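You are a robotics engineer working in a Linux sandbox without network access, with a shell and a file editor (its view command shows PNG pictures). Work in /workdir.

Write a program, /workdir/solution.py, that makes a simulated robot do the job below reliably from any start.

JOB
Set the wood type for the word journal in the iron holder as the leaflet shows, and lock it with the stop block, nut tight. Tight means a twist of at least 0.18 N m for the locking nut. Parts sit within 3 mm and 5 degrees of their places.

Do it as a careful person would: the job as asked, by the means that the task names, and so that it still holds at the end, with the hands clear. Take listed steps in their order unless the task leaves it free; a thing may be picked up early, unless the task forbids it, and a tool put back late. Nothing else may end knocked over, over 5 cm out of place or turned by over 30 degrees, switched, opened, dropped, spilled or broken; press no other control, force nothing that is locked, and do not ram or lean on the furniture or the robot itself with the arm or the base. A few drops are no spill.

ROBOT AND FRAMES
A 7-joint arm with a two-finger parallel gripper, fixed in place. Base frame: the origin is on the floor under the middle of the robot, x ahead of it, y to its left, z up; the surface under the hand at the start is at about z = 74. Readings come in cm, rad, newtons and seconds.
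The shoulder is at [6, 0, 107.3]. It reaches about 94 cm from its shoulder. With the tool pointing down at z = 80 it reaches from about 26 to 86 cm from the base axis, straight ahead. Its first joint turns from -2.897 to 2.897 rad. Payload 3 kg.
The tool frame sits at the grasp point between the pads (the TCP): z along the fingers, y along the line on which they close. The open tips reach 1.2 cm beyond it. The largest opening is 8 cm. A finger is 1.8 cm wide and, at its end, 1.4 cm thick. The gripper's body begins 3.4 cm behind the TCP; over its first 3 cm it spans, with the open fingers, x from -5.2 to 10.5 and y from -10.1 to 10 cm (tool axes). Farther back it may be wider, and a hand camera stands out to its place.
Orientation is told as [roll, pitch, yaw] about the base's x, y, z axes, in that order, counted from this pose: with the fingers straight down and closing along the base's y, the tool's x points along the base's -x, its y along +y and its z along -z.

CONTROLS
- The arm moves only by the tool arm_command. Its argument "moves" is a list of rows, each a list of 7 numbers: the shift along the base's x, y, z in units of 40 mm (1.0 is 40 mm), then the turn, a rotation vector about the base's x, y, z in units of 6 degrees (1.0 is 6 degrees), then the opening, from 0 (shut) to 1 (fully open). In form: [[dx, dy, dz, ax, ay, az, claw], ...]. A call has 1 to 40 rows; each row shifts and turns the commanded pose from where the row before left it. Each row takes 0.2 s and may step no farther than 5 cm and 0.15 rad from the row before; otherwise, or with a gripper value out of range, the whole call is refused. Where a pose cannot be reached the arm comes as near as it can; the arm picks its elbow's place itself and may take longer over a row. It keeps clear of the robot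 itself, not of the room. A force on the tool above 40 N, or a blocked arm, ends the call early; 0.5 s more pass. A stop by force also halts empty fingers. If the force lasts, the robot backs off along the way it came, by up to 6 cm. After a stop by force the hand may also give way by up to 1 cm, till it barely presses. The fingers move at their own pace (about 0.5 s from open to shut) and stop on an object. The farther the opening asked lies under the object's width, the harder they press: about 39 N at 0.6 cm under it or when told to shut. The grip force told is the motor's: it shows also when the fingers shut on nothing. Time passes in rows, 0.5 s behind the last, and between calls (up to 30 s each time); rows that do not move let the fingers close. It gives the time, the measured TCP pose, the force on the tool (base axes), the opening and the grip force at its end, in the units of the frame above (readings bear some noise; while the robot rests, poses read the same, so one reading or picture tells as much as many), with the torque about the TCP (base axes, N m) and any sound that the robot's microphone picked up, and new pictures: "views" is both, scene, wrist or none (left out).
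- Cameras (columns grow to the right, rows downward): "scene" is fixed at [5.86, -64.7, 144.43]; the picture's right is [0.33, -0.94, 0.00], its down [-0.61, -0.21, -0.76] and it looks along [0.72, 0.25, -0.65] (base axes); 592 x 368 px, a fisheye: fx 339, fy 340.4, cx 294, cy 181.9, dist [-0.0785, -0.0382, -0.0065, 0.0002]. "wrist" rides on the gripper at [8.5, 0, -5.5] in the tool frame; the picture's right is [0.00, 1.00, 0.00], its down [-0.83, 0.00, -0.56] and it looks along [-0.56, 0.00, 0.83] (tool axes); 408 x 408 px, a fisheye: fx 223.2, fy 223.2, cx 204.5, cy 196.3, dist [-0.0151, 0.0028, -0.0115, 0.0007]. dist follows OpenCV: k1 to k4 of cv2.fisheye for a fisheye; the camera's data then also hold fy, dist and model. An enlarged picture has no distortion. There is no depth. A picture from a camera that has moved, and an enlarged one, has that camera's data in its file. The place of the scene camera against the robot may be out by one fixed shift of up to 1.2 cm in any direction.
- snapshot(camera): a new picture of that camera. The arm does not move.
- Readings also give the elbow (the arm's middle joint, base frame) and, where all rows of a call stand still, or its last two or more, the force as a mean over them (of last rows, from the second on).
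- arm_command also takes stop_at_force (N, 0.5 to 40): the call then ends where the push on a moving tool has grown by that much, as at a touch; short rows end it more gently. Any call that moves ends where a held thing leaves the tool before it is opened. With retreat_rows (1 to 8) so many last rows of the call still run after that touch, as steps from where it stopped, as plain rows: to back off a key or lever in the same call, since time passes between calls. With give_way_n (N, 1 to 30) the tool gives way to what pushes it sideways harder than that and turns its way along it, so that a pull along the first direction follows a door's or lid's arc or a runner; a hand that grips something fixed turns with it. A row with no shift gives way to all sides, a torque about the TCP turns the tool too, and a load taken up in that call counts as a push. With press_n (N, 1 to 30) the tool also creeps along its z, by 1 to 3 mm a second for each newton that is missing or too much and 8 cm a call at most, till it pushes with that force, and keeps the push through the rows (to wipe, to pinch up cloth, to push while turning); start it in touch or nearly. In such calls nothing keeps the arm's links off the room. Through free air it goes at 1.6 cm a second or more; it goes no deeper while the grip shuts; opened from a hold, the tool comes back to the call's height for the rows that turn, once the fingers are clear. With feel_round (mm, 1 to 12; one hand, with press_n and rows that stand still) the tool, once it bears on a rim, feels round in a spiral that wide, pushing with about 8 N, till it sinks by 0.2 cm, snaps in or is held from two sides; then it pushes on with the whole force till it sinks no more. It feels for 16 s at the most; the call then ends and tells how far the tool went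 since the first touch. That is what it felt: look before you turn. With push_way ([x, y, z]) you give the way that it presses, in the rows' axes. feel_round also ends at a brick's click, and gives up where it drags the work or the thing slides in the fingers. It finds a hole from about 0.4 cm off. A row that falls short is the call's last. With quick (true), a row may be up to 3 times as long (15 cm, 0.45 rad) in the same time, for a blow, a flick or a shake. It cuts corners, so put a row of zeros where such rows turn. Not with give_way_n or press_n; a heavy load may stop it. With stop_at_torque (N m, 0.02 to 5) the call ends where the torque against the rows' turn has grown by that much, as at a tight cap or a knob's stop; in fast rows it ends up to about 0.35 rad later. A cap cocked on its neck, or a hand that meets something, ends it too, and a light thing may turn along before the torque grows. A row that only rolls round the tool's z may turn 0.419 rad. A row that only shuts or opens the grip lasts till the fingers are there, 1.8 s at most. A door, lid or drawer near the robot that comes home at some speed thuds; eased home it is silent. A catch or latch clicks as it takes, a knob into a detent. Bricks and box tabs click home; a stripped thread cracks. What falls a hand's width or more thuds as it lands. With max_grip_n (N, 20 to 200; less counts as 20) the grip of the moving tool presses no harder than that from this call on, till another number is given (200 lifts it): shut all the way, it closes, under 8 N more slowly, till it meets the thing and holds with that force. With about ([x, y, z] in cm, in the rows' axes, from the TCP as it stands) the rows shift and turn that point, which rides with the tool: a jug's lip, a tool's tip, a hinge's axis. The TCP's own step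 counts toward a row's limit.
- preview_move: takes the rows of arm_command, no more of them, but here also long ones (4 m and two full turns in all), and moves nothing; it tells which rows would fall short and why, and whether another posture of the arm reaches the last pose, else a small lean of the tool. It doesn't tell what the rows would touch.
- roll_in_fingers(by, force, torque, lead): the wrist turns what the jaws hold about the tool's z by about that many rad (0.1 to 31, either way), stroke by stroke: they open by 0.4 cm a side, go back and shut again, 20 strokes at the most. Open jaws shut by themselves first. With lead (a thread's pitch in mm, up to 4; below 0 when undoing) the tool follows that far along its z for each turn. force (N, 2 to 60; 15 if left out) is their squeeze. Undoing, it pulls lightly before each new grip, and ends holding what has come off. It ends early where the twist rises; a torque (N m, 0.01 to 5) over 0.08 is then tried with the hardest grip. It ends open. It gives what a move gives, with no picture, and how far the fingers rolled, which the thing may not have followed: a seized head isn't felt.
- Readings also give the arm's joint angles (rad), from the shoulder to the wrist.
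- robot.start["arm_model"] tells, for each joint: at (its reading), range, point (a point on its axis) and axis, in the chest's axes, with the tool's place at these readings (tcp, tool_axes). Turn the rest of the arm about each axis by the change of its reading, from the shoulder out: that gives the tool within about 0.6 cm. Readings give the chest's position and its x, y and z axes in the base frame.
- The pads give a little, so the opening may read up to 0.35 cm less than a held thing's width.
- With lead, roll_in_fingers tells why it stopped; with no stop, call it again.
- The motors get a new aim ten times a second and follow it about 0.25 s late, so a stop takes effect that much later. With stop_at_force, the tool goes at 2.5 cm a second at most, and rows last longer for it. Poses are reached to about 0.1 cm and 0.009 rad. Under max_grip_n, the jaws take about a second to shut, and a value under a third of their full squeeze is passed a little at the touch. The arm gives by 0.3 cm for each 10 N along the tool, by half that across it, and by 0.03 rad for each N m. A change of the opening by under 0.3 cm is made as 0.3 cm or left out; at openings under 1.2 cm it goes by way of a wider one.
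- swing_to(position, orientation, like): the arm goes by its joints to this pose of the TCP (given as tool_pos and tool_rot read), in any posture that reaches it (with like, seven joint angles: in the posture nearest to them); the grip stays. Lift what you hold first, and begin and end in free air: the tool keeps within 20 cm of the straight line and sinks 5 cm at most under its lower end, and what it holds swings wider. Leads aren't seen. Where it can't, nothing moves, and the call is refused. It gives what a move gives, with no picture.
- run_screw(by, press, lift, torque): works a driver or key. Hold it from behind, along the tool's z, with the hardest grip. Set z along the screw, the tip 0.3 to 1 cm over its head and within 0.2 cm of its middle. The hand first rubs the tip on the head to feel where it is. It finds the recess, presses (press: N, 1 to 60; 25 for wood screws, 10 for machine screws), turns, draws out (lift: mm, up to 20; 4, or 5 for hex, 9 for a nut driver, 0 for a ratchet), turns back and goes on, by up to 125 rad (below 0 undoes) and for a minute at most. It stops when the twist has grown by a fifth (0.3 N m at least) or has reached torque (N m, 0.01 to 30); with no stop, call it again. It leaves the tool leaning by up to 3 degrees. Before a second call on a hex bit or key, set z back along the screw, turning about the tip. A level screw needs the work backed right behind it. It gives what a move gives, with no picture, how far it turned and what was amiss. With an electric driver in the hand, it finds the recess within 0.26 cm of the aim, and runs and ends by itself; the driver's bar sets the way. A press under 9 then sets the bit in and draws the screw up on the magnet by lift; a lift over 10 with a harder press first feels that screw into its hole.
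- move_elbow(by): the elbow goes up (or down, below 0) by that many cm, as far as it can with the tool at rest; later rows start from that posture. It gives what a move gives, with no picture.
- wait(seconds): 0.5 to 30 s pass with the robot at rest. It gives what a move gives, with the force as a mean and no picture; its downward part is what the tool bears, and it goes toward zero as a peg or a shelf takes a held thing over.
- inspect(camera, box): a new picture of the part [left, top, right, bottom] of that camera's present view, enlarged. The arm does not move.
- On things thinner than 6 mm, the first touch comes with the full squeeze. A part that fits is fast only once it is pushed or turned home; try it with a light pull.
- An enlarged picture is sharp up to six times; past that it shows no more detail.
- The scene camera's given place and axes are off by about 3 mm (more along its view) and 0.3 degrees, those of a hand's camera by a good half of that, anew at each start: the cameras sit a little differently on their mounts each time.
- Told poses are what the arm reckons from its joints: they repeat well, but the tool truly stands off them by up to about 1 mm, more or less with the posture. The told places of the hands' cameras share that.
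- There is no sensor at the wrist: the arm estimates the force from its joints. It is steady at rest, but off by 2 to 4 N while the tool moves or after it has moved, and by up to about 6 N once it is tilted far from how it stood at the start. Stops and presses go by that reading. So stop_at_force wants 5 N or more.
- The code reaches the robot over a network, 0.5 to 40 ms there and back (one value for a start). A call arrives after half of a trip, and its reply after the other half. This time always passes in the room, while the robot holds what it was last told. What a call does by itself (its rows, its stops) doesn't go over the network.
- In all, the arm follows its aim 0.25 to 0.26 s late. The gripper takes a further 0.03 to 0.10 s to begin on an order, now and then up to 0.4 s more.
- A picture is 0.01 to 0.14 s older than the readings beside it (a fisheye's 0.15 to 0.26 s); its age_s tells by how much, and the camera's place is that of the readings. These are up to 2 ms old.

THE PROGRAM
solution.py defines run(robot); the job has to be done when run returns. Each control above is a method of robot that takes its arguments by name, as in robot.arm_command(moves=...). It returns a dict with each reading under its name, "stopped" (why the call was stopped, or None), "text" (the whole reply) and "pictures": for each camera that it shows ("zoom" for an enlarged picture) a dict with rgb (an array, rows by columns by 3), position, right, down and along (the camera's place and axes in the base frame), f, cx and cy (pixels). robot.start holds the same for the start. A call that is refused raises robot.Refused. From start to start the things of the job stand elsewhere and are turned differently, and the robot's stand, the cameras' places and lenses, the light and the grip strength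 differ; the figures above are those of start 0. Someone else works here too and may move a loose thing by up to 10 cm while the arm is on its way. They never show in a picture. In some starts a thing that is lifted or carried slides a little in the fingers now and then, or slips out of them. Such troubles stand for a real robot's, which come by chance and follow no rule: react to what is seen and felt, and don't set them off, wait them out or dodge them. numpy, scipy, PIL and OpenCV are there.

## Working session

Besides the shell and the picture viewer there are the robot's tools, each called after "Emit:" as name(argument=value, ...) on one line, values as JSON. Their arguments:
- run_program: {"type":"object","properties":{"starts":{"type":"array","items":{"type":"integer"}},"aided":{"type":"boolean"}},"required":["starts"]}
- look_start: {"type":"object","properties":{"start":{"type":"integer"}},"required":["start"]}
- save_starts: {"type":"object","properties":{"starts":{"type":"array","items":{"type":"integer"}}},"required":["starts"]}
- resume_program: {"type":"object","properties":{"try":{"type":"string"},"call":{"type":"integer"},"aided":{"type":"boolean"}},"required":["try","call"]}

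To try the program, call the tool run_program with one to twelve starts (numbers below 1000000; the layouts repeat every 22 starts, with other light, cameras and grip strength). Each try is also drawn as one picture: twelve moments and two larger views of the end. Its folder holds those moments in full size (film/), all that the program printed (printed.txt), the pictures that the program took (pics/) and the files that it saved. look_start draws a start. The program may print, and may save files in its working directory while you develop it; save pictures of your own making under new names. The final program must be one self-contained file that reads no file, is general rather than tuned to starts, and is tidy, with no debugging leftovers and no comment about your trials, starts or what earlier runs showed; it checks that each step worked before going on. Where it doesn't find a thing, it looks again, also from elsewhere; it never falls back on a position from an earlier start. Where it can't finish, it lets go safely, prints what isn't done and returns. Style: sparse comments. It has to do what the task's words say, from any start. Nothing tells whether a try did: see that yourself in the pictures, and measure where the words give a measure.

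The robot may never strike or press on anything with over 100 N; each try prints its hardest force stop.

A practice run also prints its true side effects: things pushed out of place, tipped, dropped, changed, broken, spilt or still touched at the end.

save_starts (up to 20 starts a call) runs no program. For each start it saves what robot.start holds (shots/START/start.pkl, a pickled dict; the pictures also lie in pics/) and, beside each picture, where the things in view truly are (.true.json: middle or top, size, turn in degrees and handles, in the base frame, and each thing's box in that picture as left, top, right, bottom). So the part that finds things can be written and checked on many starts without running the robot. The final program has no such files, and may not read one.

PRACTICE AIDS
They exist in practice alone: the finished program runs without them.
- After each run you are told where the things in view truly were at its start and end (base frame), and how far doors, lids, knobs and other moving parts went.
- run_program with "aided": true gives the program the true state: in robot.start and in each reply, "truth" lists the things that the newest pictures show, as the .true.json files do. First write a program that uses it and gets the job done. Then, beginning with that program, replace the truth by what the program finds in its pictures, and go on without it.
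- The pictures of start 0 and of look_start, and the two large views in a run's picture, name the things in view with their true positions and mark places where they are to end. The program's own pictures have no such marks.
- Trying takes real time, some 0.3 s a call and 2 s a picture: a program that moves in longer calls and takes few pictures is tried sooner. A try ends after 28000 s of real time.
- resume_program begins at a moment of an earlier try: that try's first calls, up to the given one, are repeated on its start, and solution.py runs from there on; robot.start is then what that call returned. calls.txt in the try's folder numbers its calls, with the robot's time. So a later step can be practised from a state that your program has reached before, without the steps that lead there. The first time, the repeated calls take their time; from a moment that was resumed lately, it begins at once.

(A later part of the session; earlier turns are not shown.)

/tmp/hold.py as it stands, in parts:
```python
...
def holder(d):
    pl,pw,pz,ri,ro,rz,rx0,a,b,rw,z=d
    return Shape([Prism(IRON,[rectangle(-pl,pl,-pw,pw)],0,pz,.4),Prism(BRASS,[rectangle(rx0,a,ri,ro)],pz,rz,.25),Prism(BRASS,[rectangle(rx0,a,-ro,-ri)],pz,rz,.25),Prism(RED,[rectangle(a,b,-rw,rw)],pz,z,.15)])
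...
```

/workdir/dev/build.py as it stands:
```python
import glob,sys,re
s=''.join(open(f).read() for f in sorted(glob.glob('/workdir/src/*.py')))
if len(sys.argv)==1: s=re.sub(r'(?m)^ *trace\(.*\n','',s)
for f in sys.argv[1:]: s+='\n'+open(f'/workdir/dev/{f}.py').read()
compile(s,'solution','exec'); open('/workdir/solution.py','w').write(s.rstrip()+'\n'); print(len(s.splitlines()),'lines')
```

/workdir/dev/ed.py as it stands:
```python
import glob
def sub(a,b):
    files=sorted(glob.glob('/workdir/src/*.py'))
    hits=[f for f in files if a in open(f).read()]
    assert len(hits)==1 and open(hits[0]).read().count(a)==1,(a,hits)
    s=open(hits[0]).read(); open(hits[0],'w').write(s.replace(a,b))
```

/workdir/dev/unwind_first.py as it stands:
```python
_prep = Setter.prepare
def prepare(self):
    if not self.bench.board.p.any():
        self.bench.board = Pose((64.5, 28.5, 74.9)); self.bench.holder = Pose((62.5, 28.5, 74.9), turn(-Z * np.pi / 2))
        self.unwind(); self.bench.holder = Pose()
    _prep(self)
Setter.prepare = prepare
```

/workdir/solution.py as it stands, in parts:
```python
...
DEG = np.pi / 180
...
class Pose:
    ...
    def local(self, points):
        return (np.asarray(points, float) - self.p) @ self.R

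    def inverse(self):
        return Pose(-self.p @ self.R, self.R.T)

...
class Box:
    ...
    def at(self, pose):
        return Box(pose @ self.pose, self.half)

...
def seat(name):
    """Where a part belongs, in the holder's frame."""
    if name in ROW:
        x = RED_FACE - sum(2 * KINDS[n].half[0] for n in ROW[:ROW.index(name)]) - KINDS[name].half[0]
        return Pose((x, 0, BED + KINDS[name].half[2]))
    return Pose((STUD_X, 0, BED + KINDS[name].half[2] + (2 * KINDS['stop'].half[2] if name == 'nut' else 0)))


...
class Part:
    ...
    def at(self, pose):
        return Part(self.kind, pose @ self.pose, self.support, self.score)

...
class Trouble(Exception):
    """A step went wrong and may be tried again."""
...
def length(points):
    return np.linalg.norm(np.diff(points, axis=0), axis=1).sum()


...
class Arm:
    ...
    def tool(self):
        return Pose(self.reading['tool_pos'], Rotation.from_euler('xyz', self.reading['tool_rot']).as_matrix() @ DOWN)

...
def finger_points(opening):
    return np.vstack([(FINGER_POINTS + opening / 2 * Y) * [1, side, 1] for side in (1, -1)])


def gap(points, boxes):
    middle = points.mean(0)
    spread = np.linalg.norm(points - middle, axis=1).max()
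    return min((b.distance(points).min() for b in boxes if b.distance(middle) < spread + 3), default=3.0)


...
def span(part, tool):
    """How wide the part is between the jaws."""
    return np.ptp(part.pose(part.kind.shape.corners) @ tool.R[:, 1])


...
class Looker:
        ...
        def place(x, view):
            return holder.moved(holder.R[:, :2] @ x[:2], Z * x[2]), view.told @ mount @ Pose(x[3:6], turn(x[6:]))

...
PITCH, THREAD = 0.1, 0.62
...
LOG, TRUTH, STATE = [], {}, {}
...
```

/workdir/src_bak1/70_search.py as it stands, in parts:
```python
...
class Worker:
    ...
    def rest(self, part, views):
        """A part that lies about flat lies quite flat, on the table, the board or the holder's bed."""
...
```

```bash
cd /workdir; d=$(ls -d runs/*_start5020 | tail -1); grep -v "saw\|examined" $d/trace.txt | cut -c1-220
```

```text
724.2 unwind [1.54,1.54,-1.45,1.59,1.55,1.45,2.07]
728.9 unwound [0.44,-0.43,0.02,2.37,0.0,1.19,-0.01] [-0.02,-0.02,0.02] t: 728.9
tool_pos: [43.74, 18.37, 112.32]
tool_rot: [-0.002, 0.0, 0.455]
force: [1.2, 1.8, -1.1]
moment: [-0.01, 0.09, 0.11]
gripper_width: 7.95
grip_force: 0.0
joint angles: [0.435, -0.426, 0.016, 2.
732.6 holder 0.36 [-0.26,0.14] 0.61
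737.2 leaflet [[-21.66,18.89,-0.78],[22.74,18.95,-0.78],[0.52,33.12,23.93]]
753.0 holder 0.51 [-0.02,0.07] 0.53 [-0.15,0.11,-0.13] [-0.07,0.24,-0.12]
812.8 shift O 0.24 4.97 [0.07,0.0,-1.0]
820.4 hover 0.66 [0.08,-0.02,0.23]
826.9 gripped 3.36 31.1 3.37 [0.04,0.04,0.17] [0.7,2.5,1.8]
826.9 lift 59.93 [0.0,0.0,3.97]
834.7 put [-0.02,0.02,0.04] [0.6,3.2,-0.8] None [23.9,-6.59,2.09]
856.2 shift U 0.15 4.97 [-0.07,-0.0,-1.0]
873.5 hover 0.58 [0.04,0.07,-0.1]
878.3 gripped 4.47 31.1 3.38 [0.01,-0.0,-0.14] [0.1,1.9,-1.3]
879.2 !! While setting the O block: the fingers did not get it.
882.6 unwind [0.95,0.61,-0.59,1.97,0.49,0.72,1.62]
889.2 unwound [0.43,-0.43,0.02,2.38,0.01,1.19,-0.0] [-0.0,-0.02,0.0] t: 889.2
tool_pos: [43.75, 18.39, 112.3]
tool_rot: [-0.002, -0.005, 0.451]
force: [0.6, 2.3, -1.3]
moment: [-0.13, 0.03, 0.15]
gripper_width: 7.95
grip_force: 0.0
joint angles: [0.429, -0.429, 0.023, 
891.7 holder 0.36 [0.01,0.16] 0.18
893.6 seated J 0.7 [-0.03,0.05,-0.0] [0.0,0.0,-0.37]
901.9 shift U 0.0 4.97 [0.0,0.0,-1.0]
918.6 hover 0.73 [0.03,-0.04,0.13]
923.4 gripped 4.47 31.4 3.37 [-0.03,0.04,0.02] [1.3,1.9,-2.8]
924.5 !! While setting the O block: the fingers did not get it.
928.0 unwind [0.16,0.53,0.23,1.98,-0.19,0.65,-1.08]
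932.3 unwound [0.4,-0.43,0.05,2.38,0.02,1.19,-0.02] [-0.04,-0.01,-0.02] t: 932.3
tool_pos: [43.71, 18.4, 112.28]
tool_rot: [-0.005, -0.002, 0.456]
force: [1.4, 2.7, -2.0]
moment: [-0.18, 0.2, 0.22]
gripper_width: 7.97
grip_force: 0.2
joint angles: [0.4, -0.428, 0.049, 2.3
934.7 holder 0.43 [0.03,0.16] 0.21
936.5 seated J 0.74 [-0.04,0.13,-0.0] [0.0,0.0,0.38]
944.8 shift U 0.25 4.97 [-0.0,0.41,-0.91]
955.7 hover 0.68 [-0.05,0.09,0.16]
960.5 gripped 4.47 31.7 3.38 [-0.01,-0.01,-0.02] [-0.1,0.4,-1.2]
961.6 !! While setting the O block: the fingers did not get it.
965.0 unwind [0.33,0.49,-0.01,2.03,0.74,0.61,1.27]
970.6 unwound [0.45,-0.43,0.01,2.37,-0.0,1.19,0.0] [0.01,0.0,0.04] t: 970.6
tool_pos: [43.76, 18.41, 112.34]
tool_rot: [-0.005, -0.001, 0.454]
force: [1.7, 1.8, -1.1]
moment: [-0.04, 0.2, 0.17]
gripper_width: 7.95
grip_force: 0.0
joint angles: [0.447, -0.426, 0.007, 
973.0 holder 0.38 [0.0,0.18] 0.21
974.9 seated J 0.7 [-0.02,0.09,-0.0] [0.0,-0.0,0.03]
983.1 shift U 0.25 4.97 [-0.0,0.41,-0.91]
993.6 hover 0.68 [0.04,-0.01,-0.0]
998.4 gripped 4.47 31.1 3.38 [-0.04,0.02,0.06] [-2.3,1.8,-0.2]
999.5 !! While setting the O block: the fingers did not get it.
1003.0 unwind [-0.27,0.58,0.6,2.08,0.2,0.48,-1.52]
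1007.9 unwound [0.42,-0.43,0.02,2.38,0.01,1.19,-0.01] [-0.03,0.02,0.02] t: 1007.9
tool_pos: [43.72, 18.43, 112.32]
tool_rot: [0.002, -0.002, 0.452]
force: [-0.2, 1.6, -0.9]
moment: [-0.04, -0.05, 0.27]
gripper_width: 7.95
grip_force: 0.0
joint angles: [0.424, -0.428, 0.02
1010.3 holder 0.42 [-0.0,0.17] 0.18
1012.1 seated J 0.71 [-0.01,0.09,-0.0] [0.0,-0.0,0.11]
1020.1 shift U 0.74 4.97 [0.0,-0.41,-0.91]
1029.7 hover 0.71 [0.05,-0.01,0.18]
1034.4 gripped 4.47 31.3 3.38 [-0.04,0.03,0.08] [-2.6,1.7,0.6]
1035.8 !! While setting the O block: the fingers did not get it.
1039.2 unwind [0.43,0.6,0.05,1.81,-0.48,0.99,-0.8]
1043.1 unwound [0.42,-0.43,0.03,2.37,0.01,1.19,-0.01] [0.02,0.02,-0.01] t: 1043.1
tool_pos: [43.77, 18.43, 112.29]
tool_rot: [-0.002, 0.0, 0.455]
force: [1.1, 2.9, -0.9]
moment: [-0.16, 0.11, 0.04]
gripper_width: 7.95
grip_force: 0.0
joint angles: [0.421, -0.426, 0.03, 2.
1045.5 holder 0.41 [0.02,0.14] 0.13
1047.3 seated J 0.69 [-0.04,0.06,-0.0] [0.0,-0.0,-0.87]
1055.4 shift U 1.49 4.97 [-0.0,0.74,-0.67]
1066.0 hover 0.73 [-0.06,0.04,0.26]
1070.7 gripped 4.47 32.0 3.38 [-0.03,0.07,-0.02] [0.8,0.9,-0.6]
1071.8 !! While setting the O block: the fingers did not get it.
1075.3 unwind [-0.01,0.55,0.25,2.02,1.13,0.78,0.84]
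1081.4 unwound [0.43,-0.43,0.02,2.37,0.01,1.2,-0.0] [0.01,-0.02,0.06] t: 1081.4
tool_pos: [43.76, 18.39, 112.36]
tool_rot: [0.0, 0.002, 0.45]
force: [-0.2, 0.0, 0.4]
moment: [0.07, -0.01, 0.07]
gripper_width: 7.95
grip_force: 0.1
joint angles: [0.429, -0.426, 0.021, 2.3
1083.8 holder 0.43 [0.03,0.12] 0.08
1085.6 seated J 0.72 [0.01,0.05,-0.0] [0.0,-0.0,0.19]
1093.6 shift U 1.97 4.97 [0.0,-0.41,-0.91]
1104.0 hover 0.54 [-0.04,0.03,0.04]
1108.8 gripped 3.31 31.0 3.37 [-0.01,0.06,-0.07] [-1.0,1.1,-2.4]
1108.8 lift 61.01 [0.0,0.0,4.0]
1120.9 put [-0.01,0.03,-0.01] [0.6,2.4,-0.1] None [28.14,1.84,2.81]
1127.0 square 0.03 4.97
1129.5 hover 0.93 [-0.0,-0.04,0.02]
1134.8 gripped 3.31 30.9 3.38 [-0.02,0.01,0.02] [0.1,2.5,-0.4]
1134.8 lift 50.25 [0.0,0.0,5.2]
1139.1 in hand 0.85 [0.05,-0.04,-0.01] [0.01,0.32,-0.0]
1139.1 holder 0.72 [0.01,0.08] 0.13
1146.4 down [-0.08,-0.0,-0.01] [0.7,2.5,0.2] False
1148.9 slid [-0.15,-0.0,0.01] [-0.2,7.1,0.7] False
1153.0 seated J 0.77 [-0.03,-0.03,0.0] [0.0,-0.0,0.08]
1153.0 seated O 0.73 [-0.02,0.0,0.0] [-0.0,0.0,0.8]
1163.2 shift R 0.0 4.97 [-0.0,-0.0,-1.0]
1173.5 hover 0.74 [0.03,-0.03,0.02]
1178.3 gripped 4.47 30.7 3.38 [-0.02,-0.03,0.05] [-2.2,-0.4,2.0]
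1179.4 !! While setting the U block: the fingers did not get it.
1182.8 unwind [0.18,0.55,0.24,1.95,-0.2,0.67,-1.03]
1187.1 unwound [0.42,-0.42,0.03,2.37,0.01,1.2,-0.01] [0.04,-0.03,-0.01] t: 1187.1
tool_pos: [43.79, 18.38, 112.29]
tool_rot: [0.0, 0.002, 0.45]
force: [0.7, 0.9, -0.5]
moment: [-0.02, 0.02, 0.14]
gripper_width: 7.95
grip_force: 0.0
joint angles: [0.417, -0.424, 0.031, 2.3
1189.5 holder 0.39 [0.01,0.05] 0.01
1191.3 seated J 0.51 [-0.03,-0.01,0.0] [0.0,-0.0,0.83]
1191.3 seated O 0.7 [-0.03,0.02,0.0] [0.0,0.0,0.71]
1200.0 shift R 0.25 4.97 [-0.0,0.41,-0.91]
1210.2 hover 0.65 [0.04,0.04,0.0]
1215.0 gripped 4.47 31.1 3.38 [-0.06,0.05,0.01] [-2.4,1.1,-0.3]
1216.0 !! While setting the U block: the fingers did not get it.
1219.4 unwind [-0.24,0.61,0.61,2.05,0.15,0.47,-1.45]
1224.3 unwound [0.43,-0.43,0.02,2.37,0.0,1.19,-0.01] [0.03,-0.04,0.02] t: 1224.3
tool_pos: [43.78, 18.37, 112.32]
tool_rot: [-0.005, 0.0, 0.456]
force: [-2.3, 1.2, 0.3]
moment: [0.04, -0.32, 0.21]
gripper_width: 7.95
grip_force: 0.1
joint angles: [0.426, -0.426, 0.024, 2
1226.7 holder 0.4 [-0.01,0.05] 0.03
1228.5 seated J 0.47 [-0.03,-0.02,0.0] [-0.0,-0.0,0.69]
1228.5 seated O 0.7 [-0.03,0.01,0.0] [-0.0,-0.0,0.52]
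1237.0 shift R 0.26 4.97 [-0.0,-0.41,-0.91]
1247.2 hover 0.74 [-0.11,0.02,0.2]
1252.4 gripped 4.47 31.4 3.38 [0.03,-0.01,-0.02] [0.0,1.8,-1.0]
1253.6 !! While setting the U block: the fingers did not get it.
1257.0 unwind [0.46,0.64,0.05,1.73,-0.45,1.06,-0.8]
1260.9 unwound [0.43,-0.43,0.02,2.38,0.01,1.19,-0.01] [-0.02,0.0,-0.05] t: 1260.9
tool_pos: [43.73, 18.41, 112.25]
tool_rot: [0.003, -0.001, 0.457]
force: [0.4, 1.7, -1.2]
moment: [-0.01, -0.01, 0.08]
gripper_width: 7.95
grip_force: 0.0
joint angles: [0.433, -0.428, 0.017
1263.3 holder 0.39 [0.02,0.08] 0.03
1265.1 seated J 0.5 [-0.02,-0.03,0.0] [-0.0,-0.0,0.55]
1265.1 seated O 0.65 [-0.02,0.0,0.0] [0.0,-0.0,-0.55]
1273.8 shift R 1.73 5.42 [0.0,0.0,-1.0]
1283.3 hover 0.76 [-0.03,0.03,-0.04]
1288.5 gripped 5.02 30.3 3.8 [-0.04,-0.05,-0.01] [1.6,0.8,-1.2]
1289.7 !! While setting the U block: the fingers did not get it.
1293.1 unwind [0.67,0.56,-0.27,1.95,0.22,0.68,1.58]
1298.5 unwound [0.43,-0.42,0.02,2.37,0.01,1.2,-0.0] [-0.01,0.01,0.04] t: 1298.5
tool_pos: [43.74, 18.42, 112.34]
tool_rot: [-0.002, 0.002, 0.45]
force: [0.2, 0.2, -1.9]
moment: [0.05, 0.06, 0.26]
gripper_width: 8.0
grip_force: 0.0
joint angles: [0.429, -0.424, 0.023, 2.
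1300.9 holder 0.39 [0.04,0.06] 0.07
1302.7 seated J 0.51 [-0.03,-0.02,0.0] [-0.0,-0.0,0.37]
1302.7 seated O 0.7 [-0.02,0.02,0.0] [-0.0,-0.0,0.21]
1311.3 shift R 2.08 5.41 [-0.11,0.39,-0.91]
1321.4 hover 0.77 [-0.11,0.04,0.12]
1326.4 gripped 3.65 31.2 3.81 [0.06,-0.03,0.44] [-4.8,-1.0,8.5]
1326.4 lift 61.88 [0.0,0.0,3.95]
      stopped: stopped in row 7: the held thing left the tool; the commanded pose is now the measured one [0.1, 1.4, -1.1] call 468
1328.1 !! While setting the U block: stopped in row 7: the held thing left the tool; the commanded pose is now the measured one.
1331.5 unwind [0.34,0.46,-0.01,1.95,0.6,0.79,1.2]
1336.7 unwound [0.43,-0.43,0.02,2.38,0.01,1.19,-0.0] [-0.04,0.0,0.01] t: 1336.7
tool_pos: [43.71, 18.41, 112.31]
tool_rot: [0.002, -0.002, 0.449]
force: [-0.4, 0.1, -0.3]
moment: [0.13, -0.07, 0.17]
gripper_width: 7.97
grip_force: 0.1
joint angles: [0.426, -0.428, 0.024
1339.1 holder 0.43 [0.0,0.12] 0.44
1340.9 seated J 0.53 [-0.05,0.1,0.0] [-0.0,-0.0,0.77]
1340.9 seated O 0.7 [-0.05,0.14,0.0] [-0.0,-0.0,0.83]
1349.6 shift R 0.39 4.97 [-0.29,-0.0,-0.96]
1359.0 hover 0.71 [-0.01,0.02,0.04]
1363.7 gripped 3.28 31.3 3.39 [-0.01,0.0,-0.05] [-2.1,0.5,0.7]
1363.7 lift 61.87 [0.0,0.0,3.91]
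1371.6 put [0.06,-0.01,0.04] [0.2,0.2,-1.3] None [23.9,-6.73,2.71]
1376.6 square 0.29 4.97
1384.7 hover 0.95 [-0.09,0.05,0.05]
1390.1 gripped 3.31 30.9 3.38 [-0.02,0.08,0.03] [0.9,1.8,0.4]
1390.1 lift 58.42 [0.0,0.0,5.2]
1399.5 in hand 0.77 [-0.04,-0.01,-0.03] [0.08,0.62,-0.06]
1399.5 holder 0.59 [-0.04,0.1] 0.41
1407.7 down [0.02,0.02,-0.06] [-0.1,0.9,0.9] False
1410.0 slid [-0.12,0.01,-0.0] [0.4,4.4,-1.2] False
1413.6 seated O 0.63 [0.03,0.02,0.0] [-0.0,-0.0,1.13]
1413.6 seated U 0.75 [0.06,-0.0,0.0] [-0.0,0.0,0.38]
1423.6 shift N 0.29 4.97 [0.24,0.0,-0.97]
1432.9 hover 0.71 [0.01,-0.03,0.15]
1438.1 gripped 3.31 30.6 3.38 [0.0,-0.02,-0.0] [1.1,1.4,0.5]
1438.1 lift 62.62 [0.0,0.0,4.0]
1446.4 put [-0.03,-0.06,-0.0] [-0.3,2.3,-2.1] None [28.02,1.44,2.58]
1451.7 square 0.03 4.97
1454.1 hover 0.92 [-0.03,-0.03,0.03]
1458.8 gripped 3.31 31.1 3.38 [0.02,0.04,0.05] [-0.1,1.1,-0.2]
1458.8 lift 50.3 [0.0,0.0,5.2]
1463.3 in hand 0.8 [0.05,-0.03,-0.02] [-0.0,1.2,-0.0]
1463.3 holder 0.49 [-0.0,0.01] 0.11
1471.6 down [-0.04,0.0,-0.03] [-0.4,1.0,0.0] False
1473.9 slid [-0.09,-0.0,-0.0] [-0.9,3.9,0.4] False
1477.5 seated U 0.64 [0.01,-0.06,0.0] [-0.0,0.0,0.11]
1477.5 seated R 0.77 [0.01,-0.05,0.0] [-0.0,0.0,0.25]
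1487.7 shift A 0.0 4.97 [-0.0,-0.0,-1.0]
1497.5 hover 0.67 [0.0,0.02,0.08]
1502.2 gripped 4.47 31.3 3.37 [-0.0,-0.04,-0.04] [-0.5,1.5,-1.0]
1503.4 !! While setting the N block: the fingers did not get it.
1506.8 unwind [0.04,0.65,0.48,1.84,-0.43,0.75,-0.83]
1511.6 unwound [0.43,-0.42,0.02,2.37,0.01,1.19,-0.01] [0.01,0.0,-0.02] t: 1511.6
tool_pos: [43.76, 18.41, 112.28]
tool_rot: [0.003, 0.002, 0.452]
force: [-2.0, 1.9, 0.6]
moment: [-0.01, -0.24, 0.21]
gripper_width: 7.95
grip_force: 0.0
joint angles: [0.426, -0.424, 0.023,
1514.0 holder 0.37 [0.06,0.03] -0.01
1515.6 seated J 0.66 [0.02,-0.07,0.0] [-0.0,-0.0,0.18]
1515.6 seated O 0.65 [0.03,-0.02,0.0] [-0.0,-0.0,0.43]
1515.6 seated U 0.59 [0.04,-0.04,0.0] [-0.0,0.0,0.72]
1515.6 seated R 0.72 [0.0,-0.01,0.0] [-0.0,-0.0,-0.31]
1524.7 shift A 0.55 4.97 [0.01,-0.41,-0.91]
1534.4 hover 0.68 [-0.03,-0.07,0.23]
1539.2 gripped 4.47 30.9 3.38 [-0.04,0.06,0.07] [-1.5,0.8,0.3]
1540.3 !! While setting the N block: the fingers did not get it.
1543.8 unwind [0.51,0.7,0.08,1.63,-0.45,1.09,-0.75]
1547.7 unwound [0.44,-0.43,0.01,2.38,0.01,1.19,-0.01] [0.01,-0.02,0.05] t: 1547.7
tool_pos: [43.76, 18.39, 112.35]
tool_rot: [0.001, -0.002, 0.455]
force: [-0.6, 1.0, -1.6]
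moment: [0.08, -0.13, 0.06]
gripper_width: 7.95
grip_force: 0.1
joint angles: [0.438, -0.428, 0.012
1550.1 holder 0.37 [0.05,0.02] 0.02
1551.7 seated J 0.66 [0.02,-0.08,0.0] [-0.0,-0.0,0.17]
1551.7 seated O 0.65 [0.03,-0.04,0.0] [-0.0,-0.0,0.5]
1551.7 seated U 0.6 [0.04,-0.06,0.0] [-0.0,0.0,0.86]
1551.7 seated R 0.72 [0.05,-0.04,0.0] [0.0,-0.0,0.18]
1560.8 shift A 1.56 4.97 [0.01,0.41,-0.91]
1570.6 hover 0.54 [-0.11,-0.02,0.12]
1575.3 gripped 3.31 31.1 3.37 [-0.01,-0.0,0.03] [-1.4,0.2,0.3]
1575.3 lift 64.03 [0.0,0.0,4.0]
1583.2 put [-0.08,-0.0,-0.03] [-0.1,0.1,-1.5] None [24.01,-7.08,2.59]
1589.1 square 0.03 4.97
1591.5 hover 0.94 [-0.01,-0.01,0.02]
1596.2 gripped 3.31 31.1 3.38 [-0.01,-0.0,-0.03] [-0.4,1.0,-0.9]
1596.2 lift 58.46 [0.0,0.0,5.2]
1601.1 in hand 0.86 [-0.01,-0.01,0.01] [-0.02,1.38,0.02]
1601.1 holder 0.55 [0.0,-0.02] -0.01
1610.2 down [0.03,-0.07,-0.07] [1.0,0.9,0.0] False
1612.4 slid [-0.14,-0.0,-0.04] [-0.8,3.3,0.2] False
1616.0 seated R 0.67 [0.03,0.01,0.0] [0.0,0.0,0.03]
1616.0 seated N 0.78 [0.05,0.0,0.0] [-0.0,0.0,0.2]
1618.2 square 0.03 4.97
1620.7 hover 0.93 [-0.01,-0.03,0.0]
1625.5 gripped 3.31 31.1 3.38 [0.01,-0.08,-0.03] [-0.7,1.6,-0.7]
1625.5 lift 50.18 [0.0,0.0,5.2]
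1630.2 in hand 0.72 [0.0,0.01,-0.06] [0.03,0.61,-0.01]
1630.2 holder 0.52 [-0.0,-0.0] -0.06
1638.0 down [0.03,0.05,1.97] [0.4,0.0,-0.9] True
1639.6 down [0.03,0.0,1.97] [-0.7,0.2,-0.3] True
1639.6 lift 64.18 [0.0,0.0,1.98]
1642.7 in hand 0.73 [-0.01,-0.0,0.01] [0.03,-0.06,-0.01]
1642.7 holder 0.55 [0.0,0.01] -0.05
1649.8 down [0.02,0.03,2.22] [-0.5,1.2,-0.7] True
1649.8 lift 64.34 [0.0,0.0,1.72]
1652.9 in hand 0.73 [0.01,-0.05,0.03] [0.03,-0.0,-0.03]
1652.9 holder 0.6 [0.0,0.01] -0.05
1660.0 down [-0.05,0.01,2.18] [-0.8,0.5,-0.8] True
1660.0 lift 64.15 [0.0,0.0,1.76]
1663.1 in hand 0.72 [-0.02,-0.02,-0.01] [0.03,0.04,-0.02]
1663.1 holder 0.58 [0.0,0.02] -0.02
1670.4 down [-0.03,0.02,2.22] [-0.3,1.0,-0.2] True
1670.4 lift 64.47 [0.0,0.0,1.73]
1673.5 in hand 0.73 [0.02,0.02,0.01] [0.0,-0.01,0.01]
1673.5 holder 0.61 [-0.0,-0.02] -0.02
1680.8 down [0.04,-0.03,2.18] [-2.3,-0.1,-0.1] True
1682.2 down [0.01,-0.03,2.18] [-2.4,0.2,-0.7] True
1682.2 !! While setting the A block: it does not go down between the rails.
1683.1 lift 64.11 [0.0,0.0,1.76]
1691.0 put [0.03,-0.05,0.04] [-1.8,2.7,0.1] None [23.99,-7.04,2.24]
1694.6 unwind [-0.33,0.32,0.38,2.39,-0.26,0.47,-1.13]
1699.2 unwound [0.43,-0.42,0.02,2.37,0.01,1.19,-0.01] [0.04,-0.02,-0.06] t: 1699.2
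tool_pos: [43.79, 18.39, 112.24]
tool_rot: [-0.003, 0.002, 0.459]
force: [0.5, 1.6, -0.7]
moment: [-0.05, 0.07, 0.28]
gripper_width: 8.0
grip_force: 0.0
joint angles: [0.428, -0.424, 0.023, 
1701.6 holder 0.4 [0.05,0.05] 0.22
1703.0 seated J 0.57 [-0.0,0.02,0.0] [-0.0,-0.0,0.54]
1703.0 seated O 0.6 [0.01,0.02,0.0] [-0.0,-0.0,1.64]
1703.0 seated U 0.67 [0.01,-0.01,0.0] [-0.0,0.0,1.09]
1703.0 seated R 0.63 [0.03,0.0,0.0] [-0.0,0.0,0.37]
1703.0 seated N 0.71 [0.02,0.01,0.0] [-0.0,0.0,0.35]
1712.3 shift L 0.0 4.97 [0.0,0.0,-1.0]
1722.2 hover 0.75 [0.03,-0.1,0.2]
1726.9 gripped 4.47 31.4 3.38 [-0.03,-0.05,-0.05] [-3.0,-0.1,-3.2]
1728.5 !! While setting the A block: the fingers did not get it.
1731.9 unwind [0.26,0.64,0.27,1.8,-0.24,0.73,-0.92]
1736.3 unwound [0.43,-0.42,0.02,2.37,0.01,1.2,-0.01] [0.01,-0.05,0.0] t: 1736.3
tool_pos: [43.76, 18.36, 112.3]
tool_rot: [0.0, 0.002, 0.457]
force: [0.6, 0.6, -1.0]
moment: [0.11, 0.1, 0.09]
gripper_width: 7.95
grip_force: 0.0
joint angles: [0.428, -0.424, 0.023, 2.372
1738.8 holder 0.38 [0.03,0.02] 0.29
1740.2 seated J 0.62 [-0.0,-0.01,0.0] [-0.0,-0.0,0.62]
1740.2 seated O 0.66 [0.02,0.02,0.0] [-0.0,-0.0,0.86]
1740.2 seated U 0.66 [0.03,-0.01,0.0] [-0.0,0.0,1.1]
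< truncated lines 346-383 >
....0] [-0.0,0.0,0.84]
1813.1 seated R 0.6 [0.02,-0.0,0.0] [-0.0,0.0,0.29]
1813.1 seated N 0.71 [0.04,-0.01,0.0] [0.0,0.0,0.47]
1821.9 shift L 1.77 5.32 [-0.04,0.13,-0.99]
1832.2 hover 0.75 [-0.08,0.02,0.0]
1837.5 gripped 3.57 30.1 3.71 [-0.02,-0.12,0.21] [-2.8,-0.6,3.9]
1837.5 lift 65.03 [0.0,0.0,4.0]
1849.2 put [0.05,0.02,0.1] [-1.0,1.0,0.5] None [27.84,1.49,2.33]
1854.4 square 0.03 4.97
1856.7 hover 0.94 [-0.02,0.01,0.03]
1861.4 gripped 3.31 30.7 3.37 [-0.01,0.05,0.01] [0.2,0.6,-1.5]
1861.4 lift 50.19 [0.0,0.0,5.2]
1866.2 in hand 0.82 [0.02,-0.03,0.01] [0.04,0.62,-0.03]
1866.2 holder 0.54 [0.0,-0.09] 0.04
1877.2 down [0.03,-0.05,-0.07] [0.8,1.5,-0.6] False
1879.3 slid [-0.07,-0.04,0.04] [1.1,3.6,-0.5] False
1882.9 seated N 0.67 [0.02,-0.0,0.0] [0.0,0.0,0.47]
1882.9 seated A 0.71 [0.06,-0.04,-0.0] [0.0,0.0,0.52]
1893.7 shift flower 0.0 4.97 [0.0,0.0,-1.0]
1904.5 hover 0.73 [0.03,-0.07,0.09]
1909.2 gripped 4.47 31.2 3.38 [-0.03,-0.02,-0.07] [0.2,3.4,-0.4]
1910.4 !! While setting the L block: the fingers did not get it.
1913.8 unwind [0.23,0.68,0.36,1.75,-0.32,0.77,-0.85]
1918.2 unwound [0.42,-0.43,0.03,2.38,0.02,1.19,-0.02] [-0.0,-0.01,0.02] t: 1918.2
tool_pos: [43.75, 18.4, 112.32]
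tool_rot: [0.002, -0.004, 0.459]
force: [-0.6, 1.3, -2.3]
moment: [0.08, -0.05, 0.16]
gripper_width: 7.95
grip_force: 0.1
joint angles: [0.419, -0.429, 0.03, 
1920.6 holder 0.4 [0.01,0.06] 0.44
1922.0 seated J 0.57 [-0.01,0.05,0.0] [-0.0,-0.0,0.61]
1922.0 seated O 0.63 [-0.0,0.08,0.0] [-0.0,-0.0,0.82]
1922.0 seated U 0.64 [-0.0,0.03,0.0] [-0.0,0.0,1.08]
1922.0 seated R 0.64 [0.0,0.01,0.0] [-0.0,0.0,0.51]
1922.0 seated N 0.57 [0.01,-0.02,0.0] [0.0,0.0,0.59]
1922.0 seated A 0.67 [0.03,-0.06,0.0] [0.0,0.0,0.42]
1931.8 shift flower 0.58 4.97 [0.01,-0.41,-0.91]
1942.3 hover 0.67 [0.07,-0.03,0.26]
1947.2 gripped 4.47 31.0 3.39 [-0.04,-0.02,0.09] [0.7,1.8,-1.8]
1948.3 !! While setting the L block: the fingers did not get it.
1951.7 unwind [0.55,0.77,0.1,1.5,-0.45,1.17,-0.72]
1955.8 unwound [0.44,-0.43,0.01,2.38,0.0,1.19,-0.0] [-0.05,0.03,-0.03] t: 1955.8
tool_pos: [43.7, 18.44, 112.27]
tool_rot: [0.0, -0.002, 0.454]
force: [0.1, 0.4, -0.9]
moment: [0.22, 0.04, 0.17]
gripper_width: 7.95
grip_force: 0.0
joint angles: [0.445, -0.428, 0.009, 2.3
1958.2 holder 0.39 [0.01,0.02] 0.54
1959.7 seated J 0.57 [-0.04,0.07,0.0] [-0.0,-0.0,0.66]
1959.7 seated O 0.64 [-0.03,0.09,0.0] [-0.0,-0.0,0.59]
1959.7 seated U 0.65 [-0.01,0.04,0.0] [-0.0,0.0,0.86]
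1959.7 seated R 0.64 [-0.01,0.01,0.0] [-0.0,0.0,0.43]
1959.7 seated N 0.62 [0.01,-0.02,0.0] [0.0,0.0,0.56]
1959.7 seated A 0.67 [0.01,-0.06,0.0] [-0.0,0.0,0.4]
1969.4 shift flower 1.32 4.97 [-0.01,0.41,-0.91]
1979.9 hover 0.64 [0.0,0.0,0.0]
1984.7 gripped 4.47 31.2 3.39 [-0.06,0.01,-0.03] [-2.5,1.5,-0.7]
1985.9 !! While setting the L block: the fingers did not get it.
1989.3 unwind [-0.1,0.7,0.63,1.92,0.0,0.46,-1.23]
1994.4 unwound [0.43,-0.43,0.02,2.38,0.01,1.19,-0.0] [0.01,0.03,-0.02] t: 1994.4
tool_pos: [43.76, 18.44, 112.28]
tool_rot: [0.0, -0.002, 0.452]
force: [-0.1, 0.9, -1.4]
moment: [-0.01, 0.13, 0.12]
gripper_width: 7.95
grip_force: 0.0
joint angles: [0.431, -0.426, 0.019, 
1996.8 holder 0.38 [0.03,0.05] 0.58
1998.2 seated J 0.57 [-0.02,0.06,0.0] [-0.0,-0.0,0.65]
1998.2 seated O 0.64 [-0.01,0.07,0.0] [-0.0,-0.0,0.68]
1998.2 seated U 0.64 [0.0,0.02,0.0] [-0.0,0.0,0.98]
1998.2 seated R 0.64 [0.01,-0.01,0.0] [-0.0,-0.0,0.58]
1998.2 seated N 0.56 [0.0,-0.04,0.0] [0.0,0.0,0.78]
1998.2 seated A 0.72 [0.03,-0.08,0.0] [-0.0,0.0,0.58]
2008.0 shift flower 1.52 4.97 [0.02,-0.74,-0.67]
2019.2 hover 0.74 [-0.04,0.05,0.52]
2024.0 gripped 4.47 31.8 3.37 [0.01,0.07,0.12] [-2.4,-0.5,2.4]
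2025.5 !! While setting the L block: the fingers did not get it.
2029.0 unwind [0.75,1.0,-0.02,1.14,-0.58,1.6,-0.7]
2033.5 unwound [0.43,-0.43,0.02,2.37,0.01,1.19,-0.0] [0.01,-0.05,-0.01] t: 2033.5
tool_pos: [43.76, 18.36, 112.29]
tool_rot: [-0.004, 0.002, 0.454]
force: [0.3, 0.0, -1.1]
moment: [0.26, 0.13, -0.03]
gripper_width: 7.95
grip_force: 0.0
joint angles: [0.429, -0.426, 0.023,
2035.9 holder 0.39 [0.03,0.05] 0.57
2037.3 seated J 0.56 [-0.04,0.08,0.0] [-0.0,-0.0,0.79]
2037.3 seated O 0.64 [-0.02,0.09,0.0] [-0.0,-0.0,0.71]
2037.3 seated U 0.65 [-0.02,0.05,0.0] [-0.0,-0.0,1.0]
2037.3 seated R 0.64 [-0.01,0.01,0.0] [-0.0,-0.0,0.71]
2037.3 seated N 0.64 [0.02,-0.02,0.0] [0.0,0.0,0.7]
2037.3 seated A 0.69 [0.03,-0.05,0.0] [-0.0,0.0,0.46]
2046.9 shift flower 1.68 5.54 [0.0,0.0,-1.0]
2054.7 hover 0.52 [-0.06,0.06,0.11]
2059.9 gripped 4.96 30.9 3.91 [-0.01,0.04,0.07] [-0.1,2.1,-1.5]
2061.0 !! While setting the L block: the fingers did not get it.
2064.4 unwind [0.77,0.65,-0.24,1.76,0.21,0.75,1.73]
2070.0 unwound [0.44,-0.43,0.02,2.38,0.0,1.19,-0.01] [-0.01,-0.05,0.01] t: 2070.0
tool_pos: [43.74, 18.36, 112.31]
tool_rot: [-0.002, -0.001, 0.457]
force: [-1.4, 2.1, -0.4]
moment: [-0.09, -0.14, 0.09]
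gripper_width: 7.97
grip_force: 0.1
joint angles: [0.435, -0.428, 0.0
2072.4 holder 0.39 [-0.01,0.03] 0.61
2073.8 seated J 0.57 [-0.04,0.04,0.0] [-0.0,-0.0,0.8]
2073.8 seated O 0.68 [-0.01,0.06,0.0] [-0.0,-0.0,1.08]
2073.8 seated U 0.65 [-0.01,0.0,0.0] [-0.0,-0.0,1.29]
2073.8 seated R 0.65 [-0.0,-0.02,0.0] [-0.0,-0.0,0.68]
2073.8 seated N 0.66 [0.01,-0.06,0.0] [0.0,0.0,0.7]
2073.8 seated A 0.73 [0.02,-0.09,0.0] [-0.0,0.0,0.58]
2082.8 shift flower 2.05 5.54 [-0.11,0.39,-0.91]
2089.8 hover 0.63 [-0.14,0.13,0.18]
      stopped: stopped in row 2: the force on the tool passed its limit at 40 N (the readings are from after the stop); the commanded pose is now the measured one [2.3, 2.3, 1.2] call 1129
2094.4 gripped 3.74 31.1 3.91 [-0.01,0.08,0.64] [2.3,2.3,1.2]
2094.4 lift 66.19 [0.0,0.0,4.0]
      stopped: stopped in row 7: the held thing left the tool; the commanded pose is now the measured one [-0.8, 0.5, 0.1] call 1130
2096.1 !! While setting the L block: stopped in row 7: the held thing left the tool; the commanded pose is now the measured one.
2099.5 unwind [0.45,0.54,0.03,1.84,0.6,0.76,1.34]
2104.7 unwound [0.45,-0.43,0.0,2.37,-0.0,1.19,0.0] [-0.0,-0.02,-0.01] t: 2104.7
tool_pos: [43.75, 18.39, 112.29]
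tool_rot: [-0.003, 0.0, 0.454]
force: [0.6, 0.7, -2.1]
moment: [0.04, 0.04, 0.14]
gripper_width: 8.0
grip_force: 0.0
joint angles: [0.45, -0.426, 0.003, 2.37
2107.1 holder 0.41 [-0.04,-0.22] 1.89
2122.2 holder 0.63 [-0.02,-0.06] 0.09 [-0.01,-0.06,-0.0] [-0.16,-0.04,0.06]
2125.3 seated J 0.59 [0.0,-0.04,0.0] [-0.0,-0.0,-0.31]
2125.3 seated O 0.66 [0.01,-0.0,0.0] [-0.0,-0.0,0.04]
2125.3 seated U 0.74 [0.02,-0.02,0.0] [-0.0,-0.0,0.07]
2125.3 seated R 0.69 [0.03,-0.02,0.0] [-0.0,-0.0,-0.04]
2125.3 seated N 0.66 [0.03,0.0,0.0] [-0.0,0.0,0.2]
2125.3 seated A 0.7 [0.05,-0.03,0.0] [-0.0,0.0,0.13]
2135.4 shift flower 0.32 4.97 [-0.27,-0.02,-0.96]
2142.8 hover 0.54 [0.03,-0.12,0.23]
2148.0 gripped 3.28 31.3 3.39 [-0.03,-0.07,0.06] [-1.8,1.9,-2.1]
2148.0 lift 65.85 [0.0,0.0,3.86]
2156.0 put [0.09,-0.0,0.14] [-0.5,1.8,-0.4] stopped in row 9: the force on the tool changed by as much as was asked; the commanded pose now lies on the row's line, as far along as the tool got [23.79,-7.45,2.73]
2161.4 square 0.26 4.97
2168.3 hover 0.95 [-0.11,0.09,0.03]
2173.3 gripped 3.31 31.3 3.38 [0.02,-0.01,-0.02] [-0.6,2.0,-1.2]
2173.3 lift 58.5 [0.0,0.0,5.31]
2182.2 in hand 0.8 [-0.06,-0.05,-0.07] [0.02,1.57,-0.02]
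2182.2 holder 0.43 [0.0,0.03] -0.1
2189.4 down [0.0,0.03,-0.12] [0.0,1.7,-0.4] False
2191.8 slid [-0.08,0.04,0.02] [0.1,4.2,-1.1] False
2195.2 seated A 0.63 [0.06,-0.01,0.0] [-0.0,0.0,0.03]
2195.2 seated L 0.76 [0.05,-0.03,0.0] [0.0,0.0,-0.16]
2205.3 shift nut 0.56 4.16 [-0.0,0.06,-1.0]
2208.1 hover 0.9 [-0.11,-0.05,0.06]
2212.8 gripped 3.51 30.8 2.56 [0.05,-0.01,-0.03] [-0.4,0.1,-1.7]
2214.0 !! While setting the flower block: the fingers did not get it.
2217.4 unwind [0.52,0.65,0.08,1.72,-0.07,0.77,0.63]
2220.9 unwound [0.43,-0.42,0.02,2.37,0.01,1.2,-0.0] [0.04,0.01,0.01] t: 2220.9
tool_pos: [43.79, 18.42, 112.31]
tool_rot: [0.0, 0.002, 0.45]
force: [0.9, 2.5, -0.5]
moment: [0.0, 0.15, 0.03]
gripper_width: 8.0
grip_force: 0.1
joint angles: [0.431, -0.424, 0.021, 2.372,
2223.3 holder 0.37 [0.03,0.05] -0.08
2224.9 seated J 0.57 [-0.04,-0.06,0.0] [-0.0,-0.0,-0.03]
2224.9 seated O 0.67 [-0.02,-0.03,0.0] [-0.0,-0.0,0.35]
2224.9 seated U 0.66 [-0.01,-0.04,0.0] [-0.0,-0.0,0.42]
2224.9 seated R 0.65 [-0.0,-0.03,0.0] [-0.0,-0.0,-0.01]
2224.9 seated N 0.7 [0.03,-0.01,0.0] [-0.0,0.0,0.13]
2224.9 seated A 0.5 [0.04,-0.01,0.0] [-0.0,0.0,0.05]
2224.9 seated L 0.7 [0.03,-0.02,0.0] [0.0,0.0,-0.16]
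2233.9 shift nut 0.64 4.16 [0.04,0.01,-1.0]
2238.5 hover 0.82 [-0.13,0.06,0.13]
2243.9 gripped 3.77 30.0 2.56 [0.05,0.0,-0.08] [0.5,0.9,-0.8]
2245.0 !! While setting the flower block: the fingers did not get it.
2248.4 unwind [0.79,0.67,-0.22,1.69,0.18,0.8,1.78]
2253.8 unwound [0.44,-0.43,0.01,2.37,0.01,1.19,-0.01] [0.02,-0.05,-0.03] t: 2253.8
tool_pos: [43.77, 18.36, 112.27]
tool_rot: [0.004, 0.0, 0.452]
force: [-0.1, 1.8, -1.4]
moment: [-0.02, -0.06, 0.13]
gripper_width: 7.95
grip_force: 0.0
joint angles: [0.438, -0.426, 0.012, 
2256.2 holder 0.4 [-0.01,0.08] -0.09
2257.8 seated J 0.58 [-0.06,-0.04,0.0] [-0.0,-0.0,0.0]
2257.8 seated O 0.66 [-0.05,-0.01,0.0] [-0.0,-0.0,0.19]
2257.8 seated U 0.67 [-0.03,-0.01,0.0] [-0.0,-0.0,0.43]
2257.8 seated R 0.66 [-0.02,-0.02,0.0] [-0.0,-0.0,0.07]
2257.8 seated N 0.62 [-0.02,0.01,0.0] [-0.0,0.0,0.17]
2257.8 seated A 0.66 [0.0,0.0,0.0] [-0.0,0.0,0.05]
2257.8 seated L 0.71 [-0.01,-0.01,0.0] [0.0,0.0,-0.11]
2267.0 shift nut 0.7 4.16 [0.02,0.01,-1.0]
2272.9 hover 0.87 [-0.0,-0.01,0.11]
2277.6 gripped 3.71 30.9 2.56 [0.02,-0.06,0.06] [-0.5,0.3,-1.4]
2278.8 !! While setting the flower block: the fingers did not get it.
2282.2 unwind [0.3,0.68,0.34,1.71,-0.29,0.79,-1.07]
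2286.9 unwound [0.4,-0.42,0.05,2.37,0.02,1.2,-0.02] [0.04,0.04,0.01] t: 2286.9
tool_pos: [43.79, 18.45, 112.31]
tool_rot: [0.0, 0.002, 0.455]
force: [0.5, 0.4, -1.2]
moment: [0.16, -0.08, 0.06]
gripper_width: 8.0
grip_force: 0.0
joint angles: [0.4, -0.424, 0.047, 2.372
2289.3 holder 0.36 [0.03,0.06] -0.03
2290.8 seated J 0.58 [-0.04,-0.06,0.0] [-0.0,-0.0,0.04]
2290.8 seated O 0.64 [-0.03,-0.03,0.0] [-0.0,-0.0,0.17]
2290.8 seated U 0.71 [-0.01,-0.04,0.0] [-0.0,-0.0,0.15]
2290.8 seated R 0.63 [-0.0,-0.04,0.0] [-0.0,-0.0,-0.01]
2290.8 seated N 0.61 [0.0,-0.02,0.0] [-0.0,0.0,0.18]
2290.8 seated A 0.53 [0.02,-0.02,0.0] [-0.0,0.0,0.14]
2290.8 seated L 0.7 [0.02,-0.04,0.0] [0.0,0.0,-0.13]
2299.9 shift nut 0.51 4.16 [0.03,0.06,-1.0]
2303.3 hover 0.81 [-0.14,0.02,0.11]
2309.3 gripped 2.38 31.6 2.57 [0.01,-0.07,0.32] [-5.0,-5.1,12.3]
2309.3 lift 67.52 [0.0,0.0,2.15]
2311.3 !! While setting the flower block: the arm fell short of its goal.
2312.2 lift 67.4 [0.0,0.0,1.19]
2318.3 !! While recovering: the arm fell short of its goal.
2319.2 lift 59.18 [0.0,0.0,1.92]
2321.2 !! While recovering: the arm fell short of its goal.
2322.1 lift 59.05 [0.0,0.0,1.76]
2324.0 lift 58.57 [0.0,0.0,0.41]
      stopped: stopped in row 5: the force on the tool passed its limit at 40 N (the readings are from after the stop); the commanded pose is now the measured one [-0.3, 0.5, -9.4] call 1346
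2326.9 !! While recovering: stopped in row 5: the force on the tool passed its limit at 40 N (the readings are from after the stop); the commanded pose is now the measured one.
2327.9 lift 59.13 [0.0,0.0,1.76]
2329.8 lift 58.88 [0.0,0.0,0.32]
      stopped: stopped in row 5: the force on the tool passed its limit at 40 N (the readings are from after the stop); the commanded pose is now the measured one [-1.3, 0.4, -7.8] call 1351
2332.7 !! While recovering: stopped in row 5: the force on the tool passed its limit at 40 N (the readings are from after the stop); the commanded pose is now the measured one.
2333.7 lift 59.32 [0.0,0.0,1.76]
2335.6 lift 59.13 [0.0,0.0,0.21]
      stopped: stopped in row 5: the force on the tool passed its limit at 40 N (the readings are from after the stop); the commanded pose is now the measured one [-0.8, 0.4, -6.7] call 1356
2338.5 !! While recovering: stopped in row 5: the force on the tool passed its limit at 40 N (the readings are from after the stop); the commanded pose is now the measured one.
2339.5 lift 59.31 [0.0,0.0,1.77]
2341.4 lift 59.06 [0.0,0.0,0.26]
      stopped: stopped in row 5: the force on the tool passed its limit at 40 N (the readings are from after the stop); the commanded pose is now the measured one [-0.8, -2.2, -7.7] call 1361
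2344.4 !! While recovering: stopped in row 5: the force on the tool passed its limit at 40 N (the readings are from after the stop); the commanded pose is now the measured one.
2345.3 lift 59.39 [0.0,0.0,1.73]
2347.2 lift 59.14 [0.0,0.0,0.3]
      stopped: stopped in row 5: the force on the tool passed its limit at 40 N (the readings are from after the stop); the commanded pose is now the measured one [-1.8, 0.1, -7.8] call 1366
2350.2 !! While recovering: stopped in row 5: the force on the tool passed its limit at 40 N (the readings are from after the stop); the commanded pose is now the measured one.
2351.1 lift 59.36 [0.0,0.0,1.78]
      stopped: stopped in row 5: the force on the tool passed its limit at 40 N (the readings are from after the stop); the commanded pose is now the measured one [-1.3, 0.0, -8.1] call 1370
2354.6 !! While recovering: stopped in row 5: the force on the tool passed its limit at 40 N (the readings are from after the stop); the commanded pose is now the measured one.
2355.6 lift 59.39 [0.0,0.0,1.72]
2357.5 lift 59.24 [0.0,0.0,0.26]
      stopped: stopped in row 6: the force on the tool passed its limit at 40 N (the readings are from after the stop); the commanded pose is now the measured one [-2.5, -0.7, -7.5] call 1375
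2361.0 !! While recovering: stopped in row 6: the force on the tool passed its limit at 40 N (the readings are from after the stop); the commanded pose is now the measured one.
2361.9 lift 59.3 [0.0,0.0,2.09]
2363.9 lift 59.16 [0.0,0.0,0.34]
2367.2 !! While recovering: the arm fell short of its goal.
2368.1 lift 59.3 [0.0,0.0,2.2]
2370.1 !! While recovering: the arm fell short of its goal.
2371.0 lift 59.03 [0.0,0.0,1.65]
2373.1 lift 58.66 [0.0,0.0,0.46]
2376.4 !! While recovering: the arm fell short of its goal.
2377.3 lift 59.18 [0.0,0.0,2.19]
2379.2 !! While recovering: the arm fell short of its goal.
2379.2 !! Gave up: the flower block could not be set.
2379.2 lift 58.99 [0.0,0.0,1.73]
      stopped: stopped in row 5: the force on the tool passed its limit at 40 N (the readings are from after the stop); the commanded pose is now the measured one [-0.8, -1.7, -8.3] call 1392
2382.8 !! While letting go: stopped in row 5: the force on the tool passed its limit at 40 N (the readings are from after the stop); the commanded pose is now the measured one.
2389.1 !! Not set: the flower block, the stop block, the nut.
calls 1397 pics 471 real 1945
joints [725.0,-0.87,-0.52,-1.45,0.92,-0.77,0.12,-3.15,107.4] [2389.1,1.54,1.54,0.85,3.0,1.55,1.61,2.07,139.8]
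```

```bash
cd /workdir; rm dev/unwind_first.py; python3 - <<'E'
import sys; sys.path.insert(0,'dev')
from ed import sub
sub(", self.arm.tool.p - rest.p, self.arm.reading['text'][:200])", ", self.arm.tool.p - rest.p)")
sub("""    if body < 0.4:
        return None
    for play""","""    if body < 0.4 or gap(tool(finger_points(span(part, tool))), solids) < -0.05:
        return None
    for play""")
sub("""class Setter(Looker):
""","""def is_on_stud(part):
    \"\"\"Whether a part, told in the holder's frame, is the nut and may have taken the thread.\"\"\"
    off = part.pose.p - seat('nut').p
    return part.kind.name == 'nut' and np.hypot(*off[:2]) < 0.5 and off[2] < THREAD + 0.5 and part.tilt < 12 * DEG


class Setter(Looker):
""")
sub("""        bench = self.bench
        near = [p for p in bench.loose if p is not part and""","""        bench = self.bench
        if any(is_on_stud(p.at(bench.holder.inverse())) for p in bench.loose):
            self.failed = []
            raise Trouble('the nut is on the stud, so nothing may be lifted')
        near = [p for p in bench.loose if p is not part and""")
sub("if name == 'nut' and length([local.pose.p[:2], place.p[:2]]) < 0.5:","if is_on_stud(local):")
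E
cat > dev/inject.py <<'E'
_roll = Setter.roll_nut
def roll_nut(self, by, twist):
    STATE['n'] = STATE.get('n', 0) + 1
    STATE.setdefault('at', 1 + int(abs(self.bench.holder.p[1]) * 1000) % 4)
    out = _roll(self, by, twist)
    if STATE['n'] == STATE['at']: raise Trouble('injected fault %d' % STATE['at'])
    return out
Setter.roll_nut = roll_nut
E
python3 dev/build.py debug inject; sed -n '/^def is_on_stud/,/^class Setter/p' solution.py
```

```text
1853 lines
def is_on_stud(part):
    """Whether a part, told in the holder's frame, is the nut and may have taken the thread."""
    off = part.pose.p - seat('nut').p
    return part.kind.name == 'nut' and np.hypot(*off[:2]) < 0.5 and off[2] < THREAD + 0.5 and part.tilt < 12 * DEG


class Setter(Looker):
```

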